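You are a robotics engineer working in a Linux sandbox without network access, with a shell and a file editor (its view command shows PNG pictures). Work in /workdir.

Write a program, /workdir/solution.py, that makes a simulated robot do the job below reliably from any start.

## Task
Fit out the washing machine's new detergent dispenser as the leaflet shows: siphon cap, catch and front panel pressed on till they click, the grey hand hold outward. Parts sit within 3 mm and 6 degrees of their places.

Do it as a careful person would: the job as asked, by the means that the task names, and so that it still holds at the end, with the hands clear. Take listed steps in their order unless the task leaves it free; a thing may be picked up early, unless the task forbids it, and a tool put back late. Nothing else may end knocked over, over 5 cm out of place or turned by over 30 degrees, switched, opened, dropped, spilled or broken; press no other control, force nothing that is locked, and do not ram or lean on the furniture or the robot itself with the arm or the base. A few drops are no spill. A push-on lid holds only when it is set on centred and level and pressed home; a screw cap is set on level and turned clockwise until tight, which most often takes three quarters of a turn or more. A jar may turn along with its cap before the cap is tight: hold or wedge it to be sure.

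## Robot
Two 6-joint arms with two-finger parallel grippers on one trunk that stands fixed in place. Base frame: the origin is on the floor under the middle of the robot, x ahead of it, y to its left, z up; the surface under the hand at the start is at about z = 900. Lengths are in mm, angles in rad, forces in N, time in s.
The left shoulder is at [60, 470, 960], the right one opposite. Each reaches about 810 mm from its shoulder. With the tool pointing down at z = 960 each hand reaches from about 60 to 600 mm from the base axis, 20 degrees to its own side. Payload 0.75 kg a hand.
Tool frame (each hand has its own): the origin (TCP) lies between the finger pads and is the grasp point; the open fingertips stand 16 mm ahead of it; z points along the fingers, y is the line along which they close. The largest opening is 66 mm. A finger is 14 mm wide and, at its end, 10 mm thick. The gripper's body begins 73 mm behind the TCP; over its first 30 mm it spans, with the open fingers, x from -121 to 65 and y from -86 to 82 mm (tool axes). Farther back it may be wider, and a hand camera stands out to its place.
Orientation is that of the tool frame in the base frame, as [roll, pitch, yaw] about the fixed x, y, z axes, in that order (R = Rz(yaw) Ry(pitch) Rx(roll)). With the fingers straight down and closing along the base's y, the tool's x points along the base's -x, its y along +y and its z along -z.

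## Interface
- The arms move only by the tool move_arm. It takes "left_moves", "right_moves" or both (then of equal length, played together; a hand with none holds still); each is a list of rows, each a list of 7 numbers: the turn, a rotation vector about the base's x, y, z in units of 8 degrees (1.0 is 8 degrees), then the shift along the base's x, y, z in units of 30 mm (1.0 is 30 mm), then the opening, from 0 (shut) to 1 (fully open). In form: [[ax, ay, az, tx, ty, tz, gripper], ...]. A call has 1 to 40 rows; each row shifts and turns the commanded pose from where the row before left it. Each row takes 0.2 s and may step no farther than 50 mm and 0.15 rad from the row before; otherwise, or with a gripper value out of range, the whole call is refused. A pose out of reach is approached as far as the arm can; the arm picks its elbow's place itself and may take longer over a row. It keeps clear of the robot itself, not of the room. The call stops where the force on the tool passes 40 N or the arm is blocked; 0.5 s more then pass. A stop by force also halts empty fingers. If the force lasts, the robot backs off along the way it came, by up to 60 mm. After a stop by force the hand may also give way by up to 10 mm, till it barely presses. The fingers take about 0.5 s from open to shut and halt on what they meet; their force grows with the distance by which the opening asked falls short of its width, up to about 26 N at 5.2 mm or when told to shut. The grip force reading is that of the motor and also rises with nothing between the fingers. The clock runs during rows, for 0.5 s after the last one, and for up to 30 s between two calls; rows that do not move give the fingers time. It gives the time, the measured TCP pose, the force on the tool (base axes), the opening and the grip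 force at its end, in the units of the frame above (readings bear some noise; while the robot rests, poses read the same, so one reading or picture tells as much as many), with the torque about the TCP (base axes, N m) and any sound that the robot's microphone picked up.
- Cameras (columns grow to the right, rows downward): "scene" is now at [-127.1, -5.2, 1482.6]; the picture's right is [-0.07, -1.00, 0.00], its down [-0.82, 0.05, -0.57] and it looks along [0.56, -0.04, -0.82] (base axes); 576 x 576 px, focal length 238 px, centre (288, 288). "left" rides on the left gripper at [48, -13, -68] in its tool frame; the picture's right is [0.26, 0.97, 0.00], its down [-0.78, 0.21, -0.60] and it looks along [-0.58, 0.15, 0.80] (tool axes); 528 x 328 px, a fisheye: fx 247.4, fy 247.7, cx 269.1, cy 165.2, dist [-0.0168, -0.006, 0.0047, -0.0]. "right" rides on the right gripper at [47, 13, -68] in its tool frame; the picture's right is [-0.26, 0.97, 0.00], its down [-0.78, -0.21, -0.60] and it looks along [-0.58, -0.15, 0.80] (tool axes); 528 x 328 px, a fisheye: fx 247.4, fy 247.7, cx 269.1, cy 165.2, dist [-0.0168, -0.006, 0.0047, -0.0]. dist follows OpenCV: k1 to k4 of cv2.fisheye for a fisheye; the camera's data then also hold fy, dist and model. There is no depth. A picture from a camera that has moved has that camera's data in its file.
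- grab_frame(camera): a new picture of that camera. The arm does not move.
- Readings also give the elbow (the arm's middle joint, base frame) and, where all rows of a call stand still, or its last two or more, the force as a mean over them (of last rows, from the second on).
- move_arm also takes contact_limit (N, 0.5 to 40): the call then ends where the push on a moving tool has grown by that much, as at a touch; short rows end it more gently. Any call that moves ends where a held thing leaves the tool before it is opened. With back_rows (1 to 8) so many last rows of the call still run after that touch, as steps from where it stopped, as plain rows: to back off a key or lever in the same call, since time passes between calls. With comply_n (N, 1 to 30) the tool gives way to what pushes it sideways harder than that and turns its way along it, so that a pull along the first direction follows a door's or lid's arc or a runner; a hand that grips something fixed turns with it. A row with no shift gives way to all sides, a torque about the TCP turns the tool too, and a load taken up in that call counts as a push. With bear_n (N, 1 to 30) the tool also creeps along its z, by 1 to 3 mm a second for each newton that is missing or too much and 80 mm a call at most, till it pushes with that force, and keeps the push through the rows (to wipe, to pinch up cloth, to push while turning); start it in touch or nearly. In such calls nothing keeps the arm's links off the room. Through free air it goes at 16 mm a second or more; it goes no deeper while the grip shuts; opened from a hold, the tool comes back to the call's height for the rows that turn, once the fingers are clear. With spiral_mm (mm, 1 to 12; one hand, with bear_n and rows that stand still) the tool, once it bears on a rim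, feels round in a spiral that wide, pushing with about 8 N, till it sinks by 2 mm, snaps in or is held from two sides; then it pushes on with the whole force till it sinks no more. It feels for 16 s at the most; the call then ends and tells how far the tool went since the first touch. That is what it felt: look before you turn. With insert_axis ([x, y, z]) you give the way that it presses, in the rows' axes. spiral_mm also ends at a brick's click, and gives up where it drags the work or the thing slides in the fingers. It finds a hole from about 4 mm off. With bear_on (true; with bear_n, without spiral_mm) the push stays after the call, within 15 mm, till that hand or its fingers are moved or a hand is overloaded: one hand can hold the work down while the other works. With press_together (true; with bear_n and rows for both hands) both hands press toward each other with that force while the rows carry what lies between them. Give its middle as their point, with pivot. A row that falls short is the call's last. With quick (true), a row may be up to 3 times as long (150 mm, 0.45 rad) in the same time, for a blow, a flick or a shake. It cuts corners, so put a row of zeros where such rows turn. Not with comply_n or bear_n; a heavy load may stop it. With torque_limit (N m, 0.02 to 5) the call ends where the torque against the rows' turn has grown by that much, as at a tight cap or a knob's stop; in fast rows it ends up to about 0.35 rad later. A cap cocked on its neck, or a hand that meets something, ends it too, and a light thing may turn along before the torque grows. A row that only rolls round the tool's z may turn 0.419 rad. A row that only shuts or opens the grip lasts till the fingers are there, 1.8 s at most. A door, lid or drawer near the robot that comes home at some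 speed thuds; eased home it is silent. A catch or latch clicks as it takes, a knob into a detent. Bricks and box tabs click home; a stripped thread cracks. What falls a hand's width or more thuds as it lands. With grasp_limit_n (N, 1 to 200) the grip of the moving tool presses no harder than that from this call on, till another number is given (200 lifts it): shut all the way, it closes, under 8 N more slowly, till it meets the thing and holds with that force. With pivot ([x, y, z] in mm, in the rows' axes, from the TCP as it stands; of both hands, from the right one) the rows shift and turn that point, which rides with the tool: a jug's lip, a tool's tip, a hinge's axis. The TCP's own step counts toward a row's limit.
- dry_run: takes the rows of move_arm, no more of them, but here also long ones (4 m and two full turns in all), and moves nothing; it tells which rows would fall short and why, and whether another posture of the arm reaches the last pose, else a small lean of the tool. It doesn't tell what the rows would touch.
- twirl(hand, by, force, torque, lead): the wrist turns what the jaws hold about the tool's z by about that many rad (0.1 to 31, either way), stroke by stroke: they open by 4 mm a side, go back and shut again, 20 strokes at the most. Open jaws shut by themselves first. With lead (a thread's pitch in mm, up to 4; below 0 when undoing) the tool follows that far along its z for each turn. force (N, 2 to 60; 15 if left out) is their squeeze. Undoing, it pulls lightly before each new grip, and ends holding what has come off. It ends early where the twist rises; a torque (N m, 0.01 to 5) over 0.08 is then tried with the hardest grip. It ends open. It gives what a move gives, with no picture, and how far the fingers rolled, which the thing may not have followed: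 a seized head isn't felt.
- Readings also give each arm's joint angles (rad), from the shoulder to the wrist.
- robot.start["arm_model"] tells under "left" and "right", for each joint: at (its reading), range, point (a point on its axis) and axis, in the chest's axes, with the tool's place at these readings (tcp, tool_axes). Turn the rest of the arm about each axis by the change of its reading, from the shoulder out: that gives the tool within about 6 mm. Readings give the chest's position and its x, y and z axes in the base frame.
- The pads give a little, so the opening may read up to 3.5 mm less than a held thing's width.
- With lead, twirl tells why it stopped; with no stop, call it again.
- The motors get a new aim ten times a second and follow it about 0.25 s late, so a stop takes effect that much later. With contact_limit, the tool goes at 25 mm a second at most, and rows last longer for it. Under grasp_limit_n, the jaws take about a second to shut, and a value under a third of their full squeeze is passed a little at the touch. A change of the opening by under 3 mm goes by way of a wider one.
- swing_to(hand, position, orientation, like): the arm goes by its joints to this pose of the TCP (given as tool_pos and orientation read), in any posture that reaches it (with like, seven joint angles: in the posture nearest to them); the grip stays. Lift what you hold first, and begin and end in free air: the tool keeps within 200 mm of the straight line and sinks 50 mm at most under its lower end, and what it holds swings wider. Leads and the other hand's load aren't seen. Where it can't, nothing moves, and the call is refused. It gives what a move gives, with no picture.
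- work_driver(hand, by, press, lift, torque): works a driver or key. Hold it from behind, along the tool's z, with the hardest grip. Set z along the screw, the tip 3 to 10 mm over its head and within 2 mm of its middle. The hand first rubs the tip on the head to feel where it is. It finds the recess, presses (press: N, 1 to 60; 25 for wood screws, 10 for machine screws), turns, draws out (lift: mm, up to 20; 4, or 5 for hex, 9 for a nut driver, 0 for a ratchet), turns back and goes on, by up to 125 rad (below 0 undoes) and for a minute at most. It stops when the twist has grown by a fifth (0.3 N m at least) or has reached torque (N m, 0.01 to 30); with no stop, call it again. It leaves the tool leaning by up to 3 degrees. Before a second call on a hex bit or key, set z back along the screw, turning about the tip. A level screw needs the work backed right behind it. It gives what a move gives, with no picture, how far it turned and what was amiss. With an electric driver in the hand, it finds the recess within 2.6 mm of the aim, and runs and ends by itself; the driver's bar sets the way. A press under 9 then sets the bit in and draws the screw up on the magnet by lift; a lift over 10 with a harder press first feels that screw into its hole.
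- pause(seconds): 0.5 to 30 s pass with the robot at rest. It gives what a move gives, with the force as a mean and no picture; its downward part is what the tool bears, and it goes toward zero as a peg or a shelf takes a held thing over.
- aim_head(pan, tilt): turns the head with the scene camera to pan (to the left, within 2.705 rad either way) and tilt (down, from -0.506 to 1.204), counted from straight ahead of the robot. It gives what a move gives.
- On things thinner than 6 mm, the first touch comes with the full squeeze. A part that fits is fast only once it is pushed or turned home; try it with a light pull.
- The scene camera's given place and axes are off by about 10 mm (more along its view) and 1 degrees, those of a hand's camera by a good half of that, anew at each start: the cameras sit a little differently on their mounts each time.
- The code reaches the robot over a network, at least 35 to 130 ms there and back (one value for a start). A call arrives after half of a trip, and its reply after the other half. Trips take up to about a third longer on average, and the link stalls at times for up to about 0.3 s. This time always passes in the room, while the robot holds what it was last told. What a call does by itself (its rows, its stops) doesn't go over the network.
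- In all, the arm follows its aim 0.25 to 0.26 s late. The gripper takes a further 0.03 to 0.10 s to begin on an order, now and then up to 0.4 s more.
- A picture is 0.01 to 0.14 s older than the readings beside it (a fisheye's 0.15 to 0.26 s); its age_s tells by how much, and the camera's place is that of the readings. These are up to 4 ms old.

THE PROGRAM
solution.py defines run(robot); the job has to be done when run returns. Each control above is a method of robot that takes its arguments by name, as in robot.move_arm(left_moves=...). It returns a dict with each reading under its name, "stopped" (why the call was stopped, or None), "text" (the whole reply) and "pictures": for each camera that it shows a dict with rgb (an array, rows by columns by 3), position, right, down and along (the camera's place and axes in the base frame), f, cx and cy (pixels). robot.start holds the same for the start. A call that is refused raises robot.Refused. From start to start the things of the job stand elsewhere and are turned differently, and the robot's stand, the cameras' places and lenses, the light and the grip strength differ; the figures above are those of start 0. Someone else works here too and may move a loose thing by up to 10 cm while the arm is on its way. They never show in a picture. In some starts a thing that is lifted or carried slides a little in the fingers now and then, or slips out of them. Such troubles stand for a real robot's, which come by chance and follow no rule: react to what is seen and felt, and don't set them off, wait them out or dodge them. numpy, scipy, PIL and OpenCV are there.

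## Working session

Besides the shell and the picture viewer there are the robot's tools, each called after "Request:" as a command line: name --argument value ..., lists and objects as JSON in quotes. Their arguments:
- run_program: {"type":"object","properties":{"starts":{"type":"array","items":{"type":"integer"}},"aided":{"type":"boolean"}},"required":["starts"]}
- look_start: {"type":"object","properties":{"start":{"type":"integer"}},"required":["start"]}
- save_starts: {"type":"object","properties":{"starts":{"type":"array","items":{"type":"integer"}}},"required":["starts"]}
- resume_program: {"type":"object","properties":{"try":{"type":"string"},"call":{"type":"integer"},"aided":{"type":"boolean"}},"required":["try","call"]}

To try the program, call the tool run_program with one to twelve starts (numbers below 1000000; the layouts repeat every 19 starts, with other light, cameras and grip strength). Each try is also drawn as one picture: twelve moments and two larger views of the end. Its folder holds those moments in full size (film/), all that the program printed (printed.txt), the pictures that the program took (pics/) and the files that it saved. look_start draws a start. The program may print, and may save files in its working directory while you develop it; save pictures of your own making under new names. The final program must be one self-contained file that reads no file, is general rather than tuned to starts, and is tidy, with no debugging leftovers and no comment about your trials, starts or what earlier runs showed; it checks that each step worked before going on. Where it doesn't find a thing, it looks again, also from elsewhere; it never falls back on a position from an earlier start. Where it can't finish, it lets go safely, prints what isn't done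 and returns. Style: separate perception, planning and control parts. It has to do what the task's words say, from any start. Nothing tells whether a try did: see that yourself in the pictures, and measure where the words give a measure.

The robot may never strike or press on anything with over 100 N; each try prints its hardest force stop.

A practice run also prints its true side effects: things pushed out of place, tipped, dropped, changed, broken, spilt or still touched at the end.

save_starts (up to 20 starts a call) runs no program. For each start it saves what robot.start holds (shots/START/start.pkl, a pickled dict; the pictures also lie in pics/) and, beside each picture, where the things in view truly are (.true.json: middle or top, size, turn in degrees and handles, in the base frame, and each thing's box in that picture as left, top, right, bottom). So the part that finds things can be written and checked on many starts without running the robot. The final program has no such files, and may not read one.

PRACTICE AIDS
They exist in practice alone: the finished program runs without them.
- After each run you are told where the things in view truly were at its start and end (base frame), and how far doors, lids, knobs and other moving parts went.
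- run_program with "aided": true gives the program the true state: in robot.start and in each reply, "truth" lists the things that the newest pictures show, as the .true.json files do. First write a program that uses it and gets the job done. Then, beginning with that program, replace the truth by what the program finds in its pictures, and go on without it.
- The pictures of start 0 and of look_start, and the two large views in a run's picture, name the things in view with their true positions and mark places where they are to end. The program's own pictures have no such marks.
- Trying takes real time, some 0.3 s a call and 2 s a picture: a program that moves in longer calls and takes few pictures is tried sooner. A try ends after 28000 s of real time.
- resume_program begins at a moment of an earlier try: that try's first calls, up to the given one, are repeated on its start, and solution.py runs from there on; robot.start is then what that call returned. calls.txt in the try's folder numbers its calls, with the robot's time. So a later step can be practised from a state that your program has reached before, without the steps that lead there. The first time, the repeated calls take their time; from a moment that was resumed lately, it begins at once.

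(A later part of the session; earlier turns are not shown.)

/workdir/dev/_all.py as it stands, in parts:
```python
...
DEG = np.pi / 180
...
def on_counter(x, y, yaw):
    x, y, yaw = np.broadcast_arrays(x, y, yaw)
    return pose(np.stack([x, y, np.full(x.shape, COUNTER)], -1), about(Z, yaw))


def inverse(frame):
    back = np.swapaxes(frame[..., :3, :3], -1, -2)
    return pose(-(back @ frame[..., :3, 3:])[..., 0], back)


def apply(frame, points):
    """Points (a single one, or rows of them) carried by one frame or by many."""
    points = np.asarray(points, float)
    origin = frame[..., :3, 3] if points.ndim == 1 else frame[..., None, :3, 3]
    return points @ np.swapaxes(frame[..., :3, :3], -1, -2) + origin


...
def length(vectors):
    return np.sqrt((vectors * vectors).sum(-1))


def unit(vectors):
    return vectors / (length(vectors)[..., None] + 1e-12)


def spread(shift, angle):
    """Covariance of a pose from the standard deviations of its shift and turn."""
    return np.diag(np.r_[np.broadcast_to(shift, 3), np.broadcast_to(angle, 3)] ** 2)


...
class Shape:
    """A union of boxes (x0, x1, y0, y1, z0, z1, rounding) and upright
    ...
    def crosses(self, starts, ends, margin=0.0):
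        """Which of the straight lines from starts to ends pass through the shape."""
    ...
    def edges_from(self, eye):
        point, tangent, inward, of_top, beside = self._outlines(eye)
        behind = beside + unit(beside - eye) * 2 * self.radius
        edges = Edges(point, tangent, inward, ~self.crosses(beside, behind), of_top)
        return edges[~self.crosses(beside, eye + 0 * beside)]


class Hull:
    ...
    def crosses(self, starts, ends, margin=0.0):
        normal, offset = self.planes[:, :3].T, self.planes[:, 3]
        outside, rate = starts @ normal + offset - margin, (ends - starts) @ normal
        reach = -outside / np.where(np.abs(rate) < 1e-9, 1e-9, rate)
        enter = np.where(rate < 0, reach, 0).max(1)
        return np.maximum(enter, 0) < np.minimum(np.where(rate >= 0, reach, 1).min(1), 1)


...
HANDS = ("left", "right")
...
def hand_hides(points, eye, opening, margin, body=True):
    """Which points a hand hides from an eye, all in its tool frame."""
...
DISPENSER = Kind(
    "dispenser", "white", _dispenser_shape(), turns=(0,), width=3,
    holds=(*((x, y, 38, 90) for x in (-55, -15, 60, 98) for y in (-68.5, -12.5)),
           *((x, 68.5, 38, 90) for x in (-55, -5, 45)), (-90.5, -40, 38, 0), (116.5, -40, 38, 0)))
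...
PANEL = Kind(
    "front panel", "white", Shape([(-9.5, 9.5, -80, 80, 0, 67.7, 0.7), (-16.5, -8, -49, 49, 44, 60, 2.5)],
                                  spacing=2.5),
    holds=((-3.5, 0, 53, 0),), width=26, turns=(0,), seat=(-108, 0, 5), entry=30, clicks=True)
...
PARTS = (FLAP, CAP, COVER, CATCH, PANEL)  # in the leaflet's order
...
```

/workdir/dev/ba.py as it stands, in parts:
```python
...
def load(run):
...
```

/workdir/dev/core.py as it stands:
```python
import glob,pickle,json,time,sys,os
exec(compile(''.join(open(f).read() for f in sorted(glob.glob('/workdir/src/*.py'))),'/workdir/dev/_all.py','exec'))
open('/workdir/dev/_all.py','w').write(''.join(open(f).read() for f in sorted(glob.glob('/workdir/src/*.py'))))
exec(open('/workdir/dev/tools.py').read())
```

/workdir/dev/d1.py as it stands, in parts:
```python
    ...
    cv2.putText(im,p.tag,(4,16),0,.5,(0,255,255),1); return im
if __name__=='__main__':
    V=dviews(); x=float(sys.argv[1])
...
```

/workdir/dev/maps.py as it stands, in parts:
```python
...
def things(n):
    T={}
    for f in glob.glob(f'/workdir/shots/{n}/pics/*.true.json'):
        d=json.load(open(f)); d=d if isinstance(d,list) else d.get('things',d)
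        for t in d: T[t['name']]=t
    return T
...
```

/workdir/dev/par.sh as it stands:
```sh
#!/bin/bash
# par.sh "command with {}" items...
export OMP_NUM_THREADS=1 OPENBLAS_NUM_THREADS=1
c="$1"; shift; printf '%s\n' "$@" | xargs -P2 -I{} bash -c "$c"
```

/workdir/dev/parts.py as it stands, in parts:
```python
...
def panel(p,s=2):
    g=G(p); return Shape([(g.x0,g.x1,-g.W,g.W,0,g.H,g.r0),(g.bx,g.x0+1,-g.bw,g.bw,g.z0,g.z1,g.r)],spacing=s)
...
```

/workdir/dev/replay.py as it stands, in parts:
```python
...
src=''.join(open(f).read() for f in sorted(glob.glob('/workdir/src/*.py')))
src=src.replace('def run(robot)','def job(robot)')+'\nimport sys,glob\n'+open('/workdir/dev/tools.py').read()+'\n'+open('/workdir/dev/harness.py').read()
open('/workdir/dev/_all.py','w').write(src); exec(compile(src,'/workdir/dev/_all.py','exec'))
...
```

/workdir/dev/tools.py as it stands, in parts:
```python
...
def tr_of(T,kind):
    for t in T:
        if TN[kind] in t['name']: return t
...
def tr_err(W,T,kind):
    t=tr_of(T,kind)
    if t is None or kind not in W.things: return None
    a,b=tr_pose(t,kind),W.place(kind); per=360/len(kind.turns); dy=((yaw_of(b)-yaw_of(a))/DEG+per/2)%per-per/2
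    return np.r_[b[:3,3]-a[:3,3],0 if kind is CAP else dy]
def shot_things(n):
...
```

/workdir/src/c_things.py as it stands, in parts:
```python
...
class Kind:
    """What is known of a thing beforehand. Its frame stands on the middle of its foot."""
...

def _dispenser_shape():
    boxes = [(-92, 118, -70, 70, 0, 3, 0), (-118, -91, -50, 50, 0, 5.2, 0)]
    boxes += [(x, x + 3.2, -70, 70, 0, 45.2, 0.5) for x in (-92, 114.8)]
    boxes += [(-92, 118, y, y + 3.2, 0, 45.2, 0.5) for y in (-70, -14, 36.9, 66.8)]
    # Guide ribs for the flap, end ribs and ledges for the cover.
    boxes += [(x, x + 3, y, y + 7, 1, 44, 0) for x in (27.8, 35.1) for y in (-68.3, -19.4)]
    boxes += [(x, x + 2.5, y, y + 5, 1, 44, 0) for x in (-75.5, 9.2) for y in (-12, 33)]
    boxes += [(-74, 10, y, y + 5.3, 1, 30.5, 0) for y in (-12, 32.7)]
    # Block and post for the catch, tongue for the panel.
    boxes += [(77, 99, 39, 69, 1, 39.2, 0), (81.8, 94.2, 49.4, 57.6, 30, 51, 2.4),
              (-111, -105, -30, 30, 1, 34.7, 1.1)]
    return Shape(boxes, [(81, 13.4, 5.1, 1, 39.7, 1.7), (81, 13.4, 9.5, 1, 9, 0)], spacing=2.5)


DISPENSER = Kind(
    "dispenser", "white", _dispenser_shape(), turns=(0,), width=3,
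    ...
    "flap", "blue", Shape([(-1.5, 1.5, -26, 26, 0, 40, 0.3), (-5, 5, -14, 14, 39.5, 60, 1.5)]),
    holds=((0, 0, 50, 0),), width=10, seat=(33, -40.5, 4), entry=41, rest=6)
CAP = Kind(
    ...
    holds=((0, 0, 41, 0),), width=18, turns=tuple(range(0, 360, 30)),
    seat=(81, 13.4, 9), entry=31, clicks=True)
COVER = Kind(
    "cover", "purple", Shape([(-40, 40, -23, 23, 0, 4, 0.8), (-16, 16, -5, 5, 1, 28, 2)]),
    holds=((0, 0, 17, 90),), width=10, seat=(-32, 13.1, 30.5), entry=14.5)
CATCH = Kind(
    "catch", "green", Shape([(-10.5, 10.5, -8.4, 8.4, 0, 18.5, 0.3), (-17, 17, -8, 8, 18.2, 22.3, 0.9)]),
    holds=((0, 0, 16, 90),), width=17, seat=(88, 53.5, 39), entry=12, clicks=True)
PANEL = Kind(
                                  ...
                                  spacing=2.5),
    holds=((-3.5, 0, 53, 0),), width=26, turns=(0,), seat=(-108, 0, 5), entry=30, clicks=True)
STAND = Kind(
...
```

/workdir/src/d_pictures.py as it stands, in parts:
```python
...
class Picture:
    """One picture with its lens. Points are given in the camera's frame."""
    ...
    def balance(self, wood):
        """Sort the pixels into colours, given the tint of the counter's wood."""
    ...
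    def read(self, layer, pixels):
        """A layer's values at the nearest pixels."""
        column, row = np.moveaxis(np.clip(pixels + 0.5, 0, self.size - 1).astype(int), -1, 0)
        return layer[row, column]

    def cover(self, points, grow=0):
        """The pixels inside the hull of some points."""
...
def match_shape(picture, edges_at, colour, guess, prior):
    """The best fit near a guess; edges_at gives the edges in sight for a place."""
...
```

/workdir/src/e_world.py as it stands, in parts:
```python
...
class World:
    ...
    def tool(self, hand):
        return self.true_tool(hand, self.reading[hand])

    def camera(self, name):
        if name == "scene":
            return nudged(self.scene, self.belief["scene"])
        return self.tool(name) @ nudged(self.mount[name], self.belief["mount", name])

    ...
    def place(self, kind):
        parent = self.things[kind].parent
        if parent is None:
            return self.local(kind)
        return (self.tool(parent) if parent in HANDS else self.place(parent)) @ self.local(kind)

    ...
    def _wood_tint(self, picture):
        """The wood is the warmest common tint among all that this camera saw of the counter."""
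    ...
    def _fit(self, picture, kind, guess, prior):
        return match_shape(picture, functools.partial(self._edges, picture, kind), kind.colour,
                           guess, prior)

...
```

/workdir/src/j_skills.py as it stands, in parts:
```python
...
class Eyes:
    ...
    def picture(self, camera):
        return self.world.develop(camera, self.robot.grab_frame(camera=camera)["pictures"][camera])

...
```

View /workdir/runs/014_start0/film.png

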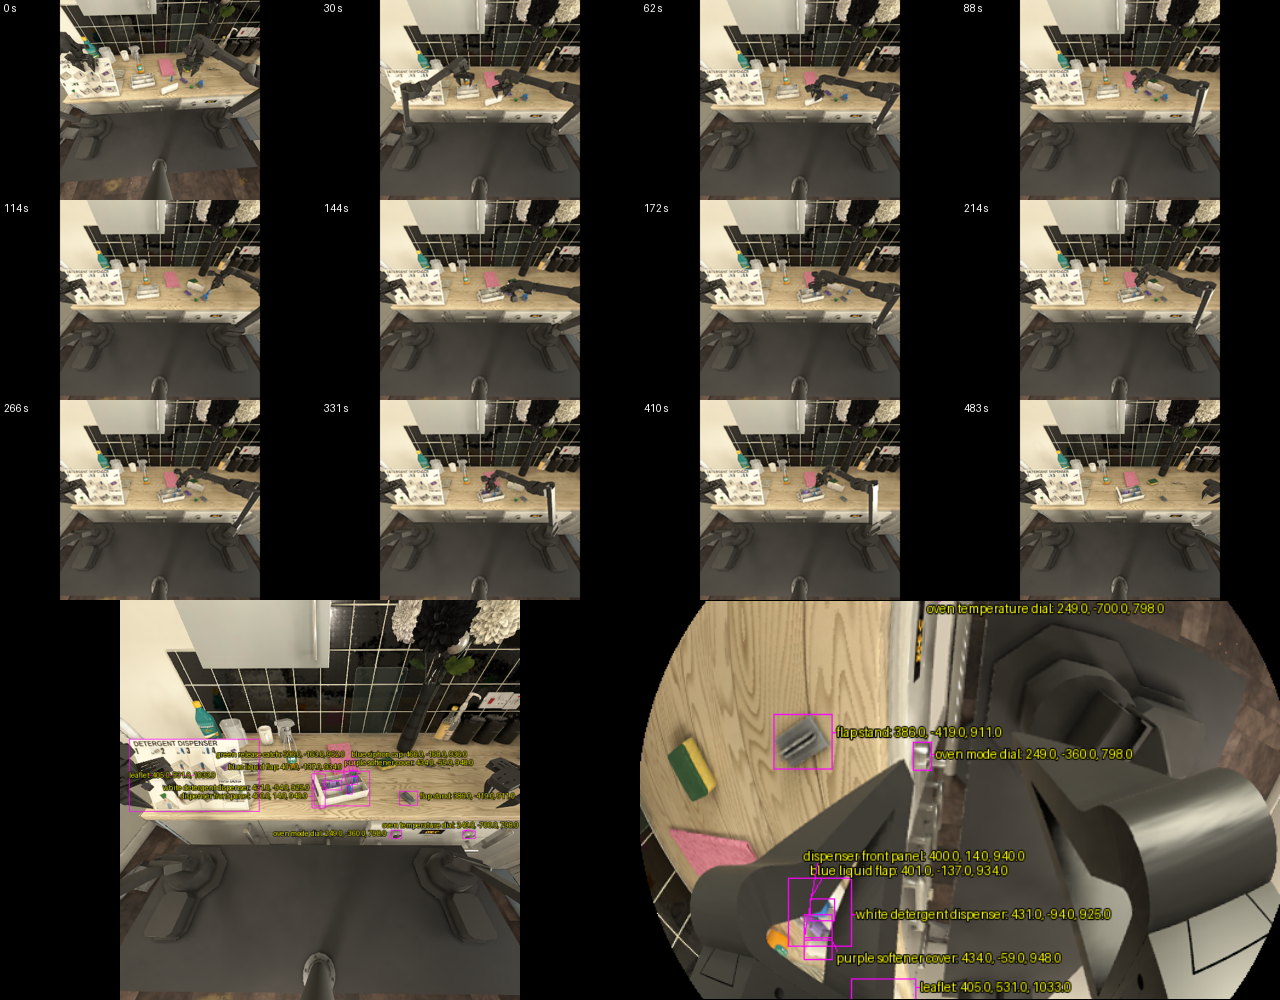

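```bash
cd /workdir; cat > dev/s1.py <<'EOF'
"""True poses of parts in the dispenser's frame at each picture."""
exec(open('/workdir/dev/core.py').read())
np.set_printoptions(precision=1)
for run in sys.argv[1].split(','):
    L=pickle.load(open(f'/workdir/runs/{run}/log.pkl','rb')); last={}
    for n,(name,k,r) in enumerate(L):
        if name!='grab_frame': continue
        T=r.get('truth',[]); d=tr_of(T,DISPENSER)
        if not d: continue
        if n==int(sys.argv[2]): print(T)
        D=on_counter(*d['centre'][:2],d['yaw']*DEG)
        for kind in PARTS:
            t=tr_of(T,kind)
            if not t: continue
            c=apply(inverse(D),t['centre']); o=np.r_[c[:2]-kind.seat[:2]+((4,0) if kind is PANEL else 0),c[2],t['foot_top_z'][0]-900,t['foot_top_z'][1]-900,(t['yaw']-d['yaw']+90)%180-90]
            if length(o[:2])<8 and o[3]<kind.seat[2]+kind.entry+8 and (kind not in last or np.abs(o-last[kind]).max()>.35): print(run[-2:],n,kind.name[:5],o); last[kind]=o
EOF
python3 dev/s1.py 014_start1,014_start0 124
```

```text
t1 89 flap [  0.    1.7  82.   52.  113.    0. ]
t1 92 flap [ -0.9   2.8  83.   52.  113.    0. ]
t1 96 flap [  0.    1.7  81.   51.  112.    0. ]
t1 100 flap [  0.    1.7  71.   40.  102.    0. ]
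t1 105 flap [-0.1 -0.3 34.   4.  64.  -1. ]
t1 123 sipho [-1.2 -0.6 71.  45.  97.  70. ]
t1 125 sipho [-0.3 -1.6 67.  41.  94.  70. ]
t1 129 flap [-0.   0.7 34.   4.  64.  -1. ]
t1 129 sipho [-0.2  0.4 55.  29.  81.  70. ]
t1 134 sipho [-0.2  0.4 36.  10.  62.  69. ]
t1 152 cover [-0.3  1.6 63.  48.  77.   0. ]
t1 156 flap [-0.1 -0.3 34.   4.  64.  -1. ]
t1 156 sipho [-0.2 -0.6 36.  10.  62.  69. ]
t1 156 cover [-0.3  0.6 50.  36.  64.   0. ]
t1 158 cover [ 0.6 -0.4 62.  48.  76.   0. ]
t1 164 cover [ 0.7  1.6 63.  49.  78.   0. ]
t1 166 cover [ 0.7  1.6 62.  47.  76.   0. ]
t1 170 flap [ 0.6  0.3 34.   4.  64.   0. ]
t1 170 sipho [-0.5  0.8 36.  10.  62.  70. ]
t1 170 cover [-0.5  1.  51.  37.  66.   0. ]
t1 177 sipho [ 0.5  0.8 36.  10.  62.  70. ]
t1 177 cover [-0.5  1.  48.  34.  62.   0. ]
t1 196 catch [-1.   1.5 69.  58.  80.   0. ]
t1 200 flap [-0.4  0.3 34.   4.  64.   0. ]
t1 200 sipho [-0.5 -0.2 36.  10.  62.  70. ]
t1 200 cover [-0.6  0.  48.  34.  62.   0. ]
t1 200 catch [-1.1  0.5 56.  45.  67.   0. ]
t1 205 flap [ 0.6  0.3 34.   4.  64.   0. ]
t1 205 sipho [-0.5  0.8 36.  10.  62.  70. ]
t1 205 cover [-0.6  0.  48.  34.  62.   1. ]
t1 205 catch [-0.1  0.5 51.  40.  62.   1. ]
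t1 225 front [  0.9  -2.1  77.   42.  111.    1. ]
t1 229 flap [-0.1 -0.3 34.   4.  64.  -1. ]
t1 229 sipho [-0.2 -0.6 36.  10.  62.  69. ]
t1 229 cover [-0.3  0.6 48.  34.  62.   0. ]
t1 229 catch [ 0.9 -1.1 51.  40.  62.   0. ]
t1 229 front [-0.1  0.9 63.  29.  98.   0. ]
t1 235 flap [-0.   0.7 34.   4.  64.   0. ]
t1 235 sipho [-0.2  0.4 36.  10.  62.  70. ]
t1 235 cover [ 0.7  0.6 48.  34.  62.   0. ]
t1 235 catch [-0.1 -0.  51.  40.  62.   0. ]
t1 235 front [-0.2 -0.1 40.   6.  74.   0. ]
t0 91 flap [ -0.7  -1.3  82.   52.  112.    0. ]
t0 95 flap [  0.3  -1.5  71.   41.  102.    0. ]
t0 100 flap [-0.5 -0.3 34.   4.  64.   0. ]
t0 120 sipho [ 0.5  1.  69.  43.  96.   2. ]
[{'name': 'white detergent dispenser', 'centre': [425.0, -93.0, 925.0], 'size': [236.0, 140.0, 51.0], 'yaw': -75.0, 'tilt': 0, 'foot_top_z': [900.0, 951.0]}, {'name': 'blue liquid flap', 'centre': [395.0, -136.0, 934.0], 'size': [10.0, 52.0, 60.0], 'yaw': -75.0, 'tilt': 0, 'foot_top_z': [904.0, 964.0]}, {'name': 'purple softener cover', 'centre': [465.0, -284.0, 914.0], 'size': [80.0, 46.0, 28.0], 'yaw': -147.0, 'tilt': 0, 'foot_top_z': [900.0, 928.0]}, {'name': 'blue siphon cap', 'centre': [460.0, -168.0, 964.0], 'size': [19.0, 19.0, 52.0], 'yaw': -73.0, 'tilt': 0, 'foot_top_z': [938.0, 990.0]}, {'name': 'green release catch', 'centre': [366.0, -334.0, 911.0], 'size': [34.0, 17.0, 22.0], 'yaw': -116.0, 'tilt': 0, 'foot_top_z': [900.0, 922.0]}, {'name': 'dispenser front panel', 'centre': [528.0, -363.0, 934.0], 'size': [26.0, 160.0, 68.0], 'yaw': 151.0, 'tilt': 0, 'foot_top_z': [900.0, 968.0]}, {'name': 'microfibre cloth', 'centre': [700.0, -130.0, 906.0], 'corners': [[859.0, -190.0, 903.0], [841.0, -41.0, 903.0], [541.0, -69.0, 903.0], [559.0, -219.0, 903.0]], 'top_z': 912.0}, {'name': 'leaflet',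 'centre': [405.0, 531.0, 1033.0], 'size': [420.0, 193.0, 265.0], 'yaw': -89.0, 'tilt': 0, 'foot_top_z': [900.0, 1165.0]}, {'name': 'sponge', 'centre': [630.0, -370.0, 916.0], 'corners': [[673.0, -402.0, 903.0], [643.0, -318.0, 903.0], [586.0, -338.0, 917.0], [617.0, -422.0, 929.0]], 'top_z': 932.0}, {'name': 'flap stand', 'centre': [386.0, -419.0, 911.0], 'size': [44.0, 70.0, 22.0], 'yaw': -61.0, 'tilt': 0, 'foot_top_z': [900.0, 922.0]}, {'name': 'top drawer', 'centre': [506.0, 35.0, 772.0], 'handles': [[252.0, 35.0, 789.0]], 'moves': 'slides', 'axis': [-1.0, 0.0, 0.0], 'now': 0.0, 'shut_open': [0.0, 475.0]}, {'name': 'oven mode dial', 'centre': [249.0, -360.0, 798.0], 'handles': [[246.0, -360.0, 798.0]], 'moves': 'turns', 'axis': [1.0, 0.0, 0.0], 'pivot': [260.0, -360.0, 798.0], 'now': 0.0, 'shut_open': [0.0, 270.0]}, {'name': 'floor spray bottle', 'centre': [640.0, 160.0, 1003.0], 'size': [75.0, 75.0, 207.0], 'yaw': -78.0, 'tilt': 0, 'foot_top_z': [900.0, 1107.0]}, {'name': 'floor spray bottle head', 'centre': [639.0, 167.0, 1036.0], 'size': [92.0, 33.0, 248.0], 'yaw': -78.0, 'tilt': 0, 'foot_top_z': [912.0, 1160.0]}, {'name': 'second drawer', 'centre': [506.0, 35.0, 630.0], 'handles': [[252.0, 35.0, 647.0]], 'moves': 'slides', 'axis': [-1.0, 0.0, 0.0], 'now': 0.0, 'shut_open': [0.0, 475.0]}, {'name': 'floor spray bottle trigger', 'centre': [632.0, 197.0, 1114.0], 'handles': [[631.0, 203.0, 1105.0]], 'moves': 'turns', 'axis': [-0.98, -0.21, 0.0], 'pivot': [633.0, 191.0, 1135.0], 'now': -0.0, 'shut_open': [0.0, 20.0]}]
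t0 124 flap [ 0.8  0.4 34.   4.  64.   0. ]
t0 124 sipho [ 0.5  1.  64.  38.  90.   2. ]
t0 126 flap [-0.2  0.7 34.   4.  64.   0. ]
t0 131 sipho [ 0.8  2.  70.  44.  96.   2. ]
t0 135 flap [ 0.5 -0.6 34.   4.  64.   0. ]
t0 135 sipho [-0.5  1.3 64.  38.  90.   2. ]
t0 137 flap [ 0.8  0.4 34.   4.  64.   0. ]
t0 143 sipho [ 1.2 -0.2 70.  44.  96.   2. ]
t0 147 sipho [ 0.8  2.  63.  37.  89.   1. ]
t0 149 flap [-0.5 -0.3 34.   4.  64.   0. ]
t0 153 sipho [-0.7  4.4 70.  44.  96.   1. ]
t0 157 flap [-0.2  0.7 34.   4.  64.   0. ]
t0 157 sipho [-0.9  3.4 63.  36.  90.  -2. ]
t0 159 flap [ 0.5  1.2 34.   4.  64.   0. ]
t0 166 sipho [-0.7  2.7 69.  43.  95.  -2. ]
t0 170 sipho [-1.7  2.9 64.  37.  90.  -2. ]
t0 172 flap [-0.5  1.5 34.   4.  64.   0. ]
t0 179 sipho [ 0.7  4.4 70.  43.  96.  -3. ]
t0 183 flap [-0.5 -0.3 34.   4.  64.  -1. ]
t0 183 sipho [ 0.2  0.  59.  33.  85.  -3. ]
t0 188 flap [-0.2  0.7 34.   4.  64.   0. ]
t0 188 sipho [-0.7  0.3 36.  10.  62.  -3. ]
t0 212 cover [-0.3  1.8 64.  49.  79.   1. ]
t0 216 sipho [-0.7  0.3 36.  10.  62.  -2. ]
t0 216 cover [-1.  3. 59. 45. 73.  0.]
t0 222 cover [-0.5  0.8 64.  49.  79.   0. ]
t0 226 flap [ 0.1  1.6 34.   4.  64.   0. ]
t0 226 sipho [ 0.5  1.  36.  10.  62.  -3. ]
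t0 226 cover [ 0.5  0.5 51.  36.  66.   0. ]
t0 231 flap [-0.2  0.7 34.   4.  64.   0. ]
t0 231 sipho [-0.7  0.3 36.  10.  62.  -3. ]
t0 231 cover [-0.5  0.8 48.  34.  62.   0. ]
t0 252 catch [-1.   0.8 69.  58.  81.   0. ]
t0 256 catch [-1.9  1.1 61.  49.  72.   0. ]
t0 266 flap [ 0.1  1.6 34.   4.  64.   0. ]
t0 266 sipho [-0.5  1.3 36.  10.  62.  -3. ]
t0 266 catch [-1.7  2.1 60.  49.  71.   0. ]
t0 268 flap [ 0.8  0.4 34.   4.  64.   0. ]
t0 268 sipho [ 0.2  0.  36.  10.  62.  -3. ]
t0 268 cover [ 0.5  0.5 48.  34.  62.   0. ]
t0 274 catch [-1.   0.8 70.  58.  81.   0. ]
t0 278 catch [-1.9  1.1 61.  50.  73.   1. ]
t0 280 flap [ 1.   1.4 34.   4.  64.   0. ]
t0 280 sipho [ 0.5  1.  36.  10.  62.  -2. ]
t0 280 cover [-0.5  0.8 48.  34.  62.   0. ]
t0 291 catch [ 0.3  1.5 69.  57.  80.   0. ]
t0 295 flap [ 0.3  0.8 34.   4.  64.  -1. ]
t0 295 sipho [ 0.7 -0.4 36.  10.  62.  -3. ]
t0 295 cover [-0.5  0.4 48.  34.  62.   0. ]
t0 295 catch [ 0.9 -1.  58.  46.  69.  -1. ]
t0 301 flap [ 0.1 -0.2 34.   4.  64.   0. ]
t0 301 sipho [-0.2 -0.2 36.  10.  62.  -3. ]
t0 301 cover [-0.8 -0.6 48.  34.  62.   0. ]
t0 301 catch [-0.  -0.7 52.  41.  63.   0. ]
t0 321 front [ -0.6  -1.   73.   38.  108.    0. ]
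t0 325 front [ -0.1   0.9  67.   33.  101.    0. ]
t0 336 front [ -0.6  -1.   73.   38.  108.    0. ]
t0 340 front [ 0.6 -0.3 57.  22.  91.   0. ]
t0 345 catch [-1.  -0.4 52.  41.  63.   0. ]
t0 345 front [-0.4 -0.  40.   6.  74.   0. ]
```

```bash
cd /workdir; python3 - <<'EOF'
p='src/c_things.py'; s=open(p).read()
a=s.index('def _dispenser_shape'); b=s.index('DISPENSER = Kind(')
s=s[:a]+'''def _dispenser_shape():
    boxes = [(-92, 118, -70, 70, 0.8, 4, 0), (-118, -91, -50, 50, 0.8, 6, 0)]
    boxes += [(x, x + 3.2, -70, 70, 1, 46, 0.5) for x in (-92, 114.8)]
    boxes += [(-92, 118, y, y + 3.2, 1, 46, 0.5) for y in (-70, -14, 36.9, 66.8)]
    # Guide ribs for the flap, end ribs and ledges for the cover.
    boxes += [(x, x + 3, y, y + 7, 2, 44.8, 0) for x in (27.8, 35.1) for y in (-68.3, -19.4)]
    boxes += [(x, x + 2.5, y, y + 5, 2, 44.8, 0) for x in (-75.5, 9.2) for y in (-12, 33)]
    boxes += [(-74, 10, y, y + 4.8, 2, 34, 0) for y in (-12, 33.2)]
    # Block and post for the catch, tongue for the panel.
    boxes += [(77, 99, 39, 69, 2, 40, 0), (82, 94, 49.5, 57.5, 30, 51, 1.3),
              (-111, -105, -30, 30, 2, 35.5, 1.1)]
    return Shape(boxes, [(81, 13.4, 5.1, 2, 40.5, 1.7), (81, 13.4, 9.5, 2, 10, 0)], spacing=2.5)


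'''+s[b:]
s=s.replace('seat=(33, -40.5, 4), entry=41','seat=(33, -40.3, 4), entry=42').replace('seat=(81, 13.4, 9), entry=31','seat=(81, 13.5, 10), entry=30.5')
s=s.replace('seat=(-32, 13.1, 30.5), entry=14.5','seat=(-32, 13.4, 34), entry=12').replace('seat=(-108, 0, 5), entry=30','seat=(-108, 0, 6), entry=29.5').replace('seat=(88, 53.5, 39), entry=12','seat=(88, 53.5, 40), entry=11')
open(p,'w').write(s)
p='dev/tools.py'; s=open(p).read()
s=s.replace("    return np.r_[b[:3,3]-a[:3,3],","    return np.r_[apply(b,kind.shape.middle*(1,1,kind is not DISPENSER))-[*t['centre'][:2],900 if kind is DISPENSER else (2*t['centre'][2]+sum(t['foot_top_z']))/4],")
open(p,'w').write(s)
EOF
cat > /tmp/x.py <<'EOF'
EOF
for r in 014_start1 014_start0; do (python3 dev/replay.py $r > /tmp/o_$r.txt &); done; sleep 100; cat > dev/rel.py <<'EOF'
import re,sys,numpy as np,collections
np.set_printoptions(precision=2,suppress=True)
for f in sys.argv[1:]:
    D=collections.defaultdict(list)
    for l in open(f):
        m=re.search(r'see [lr] (\w+) +(ok|NO) q=(\S+).* rel \[(.*?)\]',l)
        if m: D[m[1]].append([float(m[3])]+list(map(float,m[4].split())))
    for k,v in D.items(): v=np.array(v); print(f[-16:],k,len(v),'mean',v.mean(0),'sd',v.std(0))
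EOF
python3 dev/rel.py /tmp/o_014*; tail -3 /tmp/o_014*
```

```text
o_014_start0.txt flap 5 mean [ 0.82  0.92 -0.12 -1.52  0.18] sd [0.02 0.32 0.35 0.07 0.26]
o_014_start0.txt sipho 25 mean [ 0.81 -1.44 -1.21  1.53 -0.17] sd [0.02 0.82 0.55 0.4  0.4 ]
o_014_start0.txt cover 9 mean [ 0.83  0.33 -0.66  1.17 -0.31] sd [0.06 0.66 0.64 0.76 0.37]
o_014_start0.txt catch 17 mean [ 0.69 -1.15 -0.12 -0.52 -0.02] sd [0.02 0.61 0.6  0.37 0.32]
o_014_start0.txt front 9 mean [0.89 2.08 0.34 1.09 0.04] sd [0.01 0.63 0.61 0.53 0.22]
o_014_start1.txt flap 7 mean [ 0.74 -2.11  0.19 -1.23  0.34] sd [0.04 2.9  0.59 0.31 0.29]
o_014_start1.txt sipho 6 mean [ 0.58  1.97 -0.82  2.28 -0.13] sd [0.05 0.93 0.51 0.45 0.05]
o_014_start1.txt cover 10 mean [ 0.8  -0.43 -0.93  2.14  0.16] sd [0.06 0.38 0.98 2.28 0.36]
o_014_start1.txt catch 5 mean [ 0.74  0.3   0.72 -0.04  0.  ] sd [0.05 0.49 0.9  0.71 0.41]
o_014_start1.txt front 5 mean [ 0.84  0.5   0.48 -0.7  -0.22] sd [0.04 0.72 0.47 0.26 0.31]tail: option used in invalid context -- 3
```

```bash
cd /workdir; cat > /tmp/x.py <<'EOF'
DATA=[]
def PICS(W,pic,kind,ma):
    if kind is DISPENSER or pic.name=='scene' or W.things[kind].parent is None: return
    t,d=tr_of(REC.fresh,kind),tr_of(REC.fresh,DISPENSER)
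    if not t or not d or length(np.array(t['centre'][:2])-d['centre'][:2])>130 or t['centre'][2]>1010: return
    cam=inverse(W.camera(pic.name))
    md=W._fit(pic,DISPENSER,cam@W.place(DISPENSER),spread(3,1*DEG))
    if md.quality<0.7: return
    hand=pic.name
    DATA.append(dict(kind=kind.name,n=REC.n,rgb=L[REC.n][2]['pictures'][hand],hand=hand,wood=W._wood_tint(pic),disp=md.place,part=ma.place,tool=cam@W.tool(hand),opening=W.opening[hand],held=W.things[kind].parent in HANDS,truth=t,dtruth=d))
def after(): pickle.dump(DATA,open(RUN+'/parts.pkl','wb'))
EOF
cp /tmp/x.py dev/xparts.py; dev/par.sh "python3 dev/replay.py {} -x dev/xparts.py > /tmp/o_{}.txt" 014_start1 014_start0 012_start1 010_start1 >/dev/null; ls -la runs/*/parts.pkl
cat > dev/m3.py <<'EOF'
exec(open('/workdir/dev/core.py').read())
def load(kind):
    V=[]
    for f in sorted(glob.glob('/workdir/runs/*/parts.pkl')):
        for v in pickle.load(open(f,'rb')):
            if v['kind']!=kind.name: continue
            d=dict(v['rgb']); d['rgb']=cv2.imdecode(d['rgb'],1); p=Picture(v['hand'],d); p.balance(v['wood']); p.raw=d['rgb']; v['p']=p; v['run']=f.split('/')[-2]; V.append(v)
    return V
def edges(v,shape,T):
    eye=inverse(T)[:3,3]; e=shape.edges_from(eye); tt=inverse(v['tool'])@T; td=inverse(v['disp'])@T
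    e=e[~hand_hides(apply(tt,e.point),apply(tt,eye),v['opening'],0.6,False)]
    return e[~DISPENSER.shape.crosses(apply(td,e.point),apply(td,eye)+0*e.point,0.5)]
def measure(v,kind,shape):
    m=match_shape(v['p'],lambda T:edges(v,shape,T),kind.colour,v['part'],spread(3,1*DEG))
    rel=inverse(v['disp'])@m.place; mid=apply(rel,kind.shape.middle); t=v['truth']; d=v['dtruth']
    tr=apply(inverse(on_counter(*d['centre'][:2],d['yaw']*DEG)),[*t['centre'][:2],(2*t['centre'][2]+sum(t['foot_top_z']))/4])
    sight=unit(mid-inverse(v['disp'])[:3,3]); e=mid-tr; depth=e[2]/sight[2]
    return m,depth,(e-depth*sight)[:2],sight,rel
if __name__=='__main__':
  for kind in PARTS:
    R=collections.defaultdict(list) if 0 else {}
    for v in load(kind):
        m,depth,side,sight,rel=measure(v,kind,kind.shape)
        R.setdefault((v['run'],v['held']),[]).append([m.quality,depth,*side,np.degrees(np.arccos(-sight[2])),np.sqrt(unit(m.place[:3,3])@m.covariance[:3,:3]@unit(m.place[:3,3]))])
    for k,r in R.items(): r=np.array(r); print(kind.name[:5],*k,len(r),'q,depth,side,sight,sd',r.mean(0),'sd',r.std(0)[1:4])
EOF
python3 dev/m3.py
```

```text
-rw-r--r-- 1 agent agent  1798796 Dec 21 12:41 runs/010_start1/parts.pkl
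-rw-r--r-- 1 agent agent  3673836 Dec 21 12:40 runs/012_start1/parts.pkl
-rw-r--r-- 1 agent agent 15720570 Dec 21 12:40 runs/014_start0/parts.pkl
-rw-r--r-- 1 agent agent  8109604 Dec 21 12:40 runs/014_start1/parts.pkl
flap 010_start1 True 5 q,depth,side,sight,sd [ 0.84  2.12 -0.07  0.19 30.42  0.91] sd [0.13 0.25 0.32]
flap 010_start1 False 1 q,depth,side,sight,sd [ 0.88  2.11  0.12  0.62 23.48  1.56] sd [0. 0. 0.]
flap 012_start1 True 8 q,depth,side,sight,sd [ 0.72  2.31  0.45  0.47 30.82  0.89] sd [0.41 0.44 0.32]
flap 012_start1 False 1 q,depth,side,sight,sd [ 0.85  0.63  0.86 -0.96 24.23  1.57] sd [0. 0. 0.]
flap 014_start0 True 4 q,depth,side,sight,sd [ 0.81  1.72 -0.2   0.3  36.83  0.84] sd [0.17 0.36 0.23]
flap 014_start0 False 1 q,depth,side,sight,sd [ 0.85  2.57  0.65  0.31 28.85  1.5 ] sd [0. 0. 0.]
flap 014_start1 True 6 q,depth,side,sight,sd [ 0.73  1.97 -0.04 -0.09 30.38  0.86] sd [0.32 0.34 0.31]
flap 014_start1 False 1 q,depth,side,sight,sd [ 0.82  1.32  0.4   0.31 24.36  1.55] sd [0. 0. 0.]
sipho 010_start1 True 1 q,depth,side,sight,sd [ 0.58 -1.48  0.85  0.65 34.17  0.97] sd [0. 0. 0.]
sipho 012_start1 True 5 q,depth,side,sight,sd [ 0.55 -2.97  0.35  0.01 31.74  0.98] sd [0.56 0.17 0.44]
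sipho 012_start1 False 1 q,depth,side,sight,sd [ 0.66 -3.65 -0.31 -1.14 25.15  1.33] sd [0. 0. 0.]
sipho 014_start0 True 24 q,depth,side,sight,sd [ 0.81 -2.37 -0.16 -0.48 38.56  0.8 ] sd [0.65 0.37 0.47]
sipho 014_start0 False 1 q,depth,side,sight,sd [ 0.73 -4.96  0.81 -0.46 34.63  1.24] sd [0. 0. 0.]
sipho 014_start1 True 5 q,depth,side,sight,sd [ 0.57 -3.27 -0.22  0.85 31.36  1.02] sd [0.4  0.19 0.84]
sipho 014_start1 False 1 q,depth,side,sight,sd [ 0.7  -4.21  0.2  -0.29 24.97  1.36] sd [0. 0. 0.]
cover 014_start0 True 8 q,depth,side,sight,sd [ 0.85 -2.26 -1.23  0.55 53.15  0.42] sd [1.29 0.52 0.33]
cover 014_start0 False 1 q,depth,side,sight,sd [ 0.69  1.04  0.38 -0.55 41.53  0.79] sd [0. 0. 0.]
cover 014_start1 True 9 q,depth,side,sight,sd [ 0.82 -3.54 -1.82 -0.45 46.39  0.41] sd [2.82 1.31 0.68]
cover 014_start1 False 1 q,depth,side,sight,sd [ 0.7  -1.1  -0.2  -0.35 36.22  0.63] sd [0. 0. 0.]
catch 014_start0 True 16 q,depth,side,sight,sd [ 0.66  0.78  0.01 -1.63 10.46  0.73] sd [0.25 0.66 0.65]
catch 014_start0 False 1 q,depth,side,sight,sd [ 0.84  0.5  -0.4  -0.61  9.14  1.21] sd [0. 0. 0.]
catch 014_start1 True 4 q,depth,side,sight,sd [ 0.71  0.31  0.8  -0.9  35.48  0.83] sd [0.61 0.43 0.37]
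catch 014_start1 False 1 q,depth,side,sight,sd [ 0.84  0.4  -0.65 -0.77 26.91  1.42] sd [0. 0. 0.]
front 014_start0 True 8 q,depth,side,sight,sd [ 0.89 -0.45  0.25  0.77  9.23  0.52] sd [0.39 0.3  0.31]
front 014_start0 False 1 q,depth,side,sight,sd [ 0.92 -0.02  0.4   0.52  7.65  0.7 ] sd [0. 0. 0.]
front 014_start1 True 4 q,depth,side,sight,sd [0.82 0.79 0.02 0.04 3.13 0.74] sd [0.12 0.3  0.33]
front 014_start1 False 1 q,depth,side,sight,sd [ 0.92  0.94 -0.3   0.03  2.96  0.41] sd [0. 0. 0.]
```

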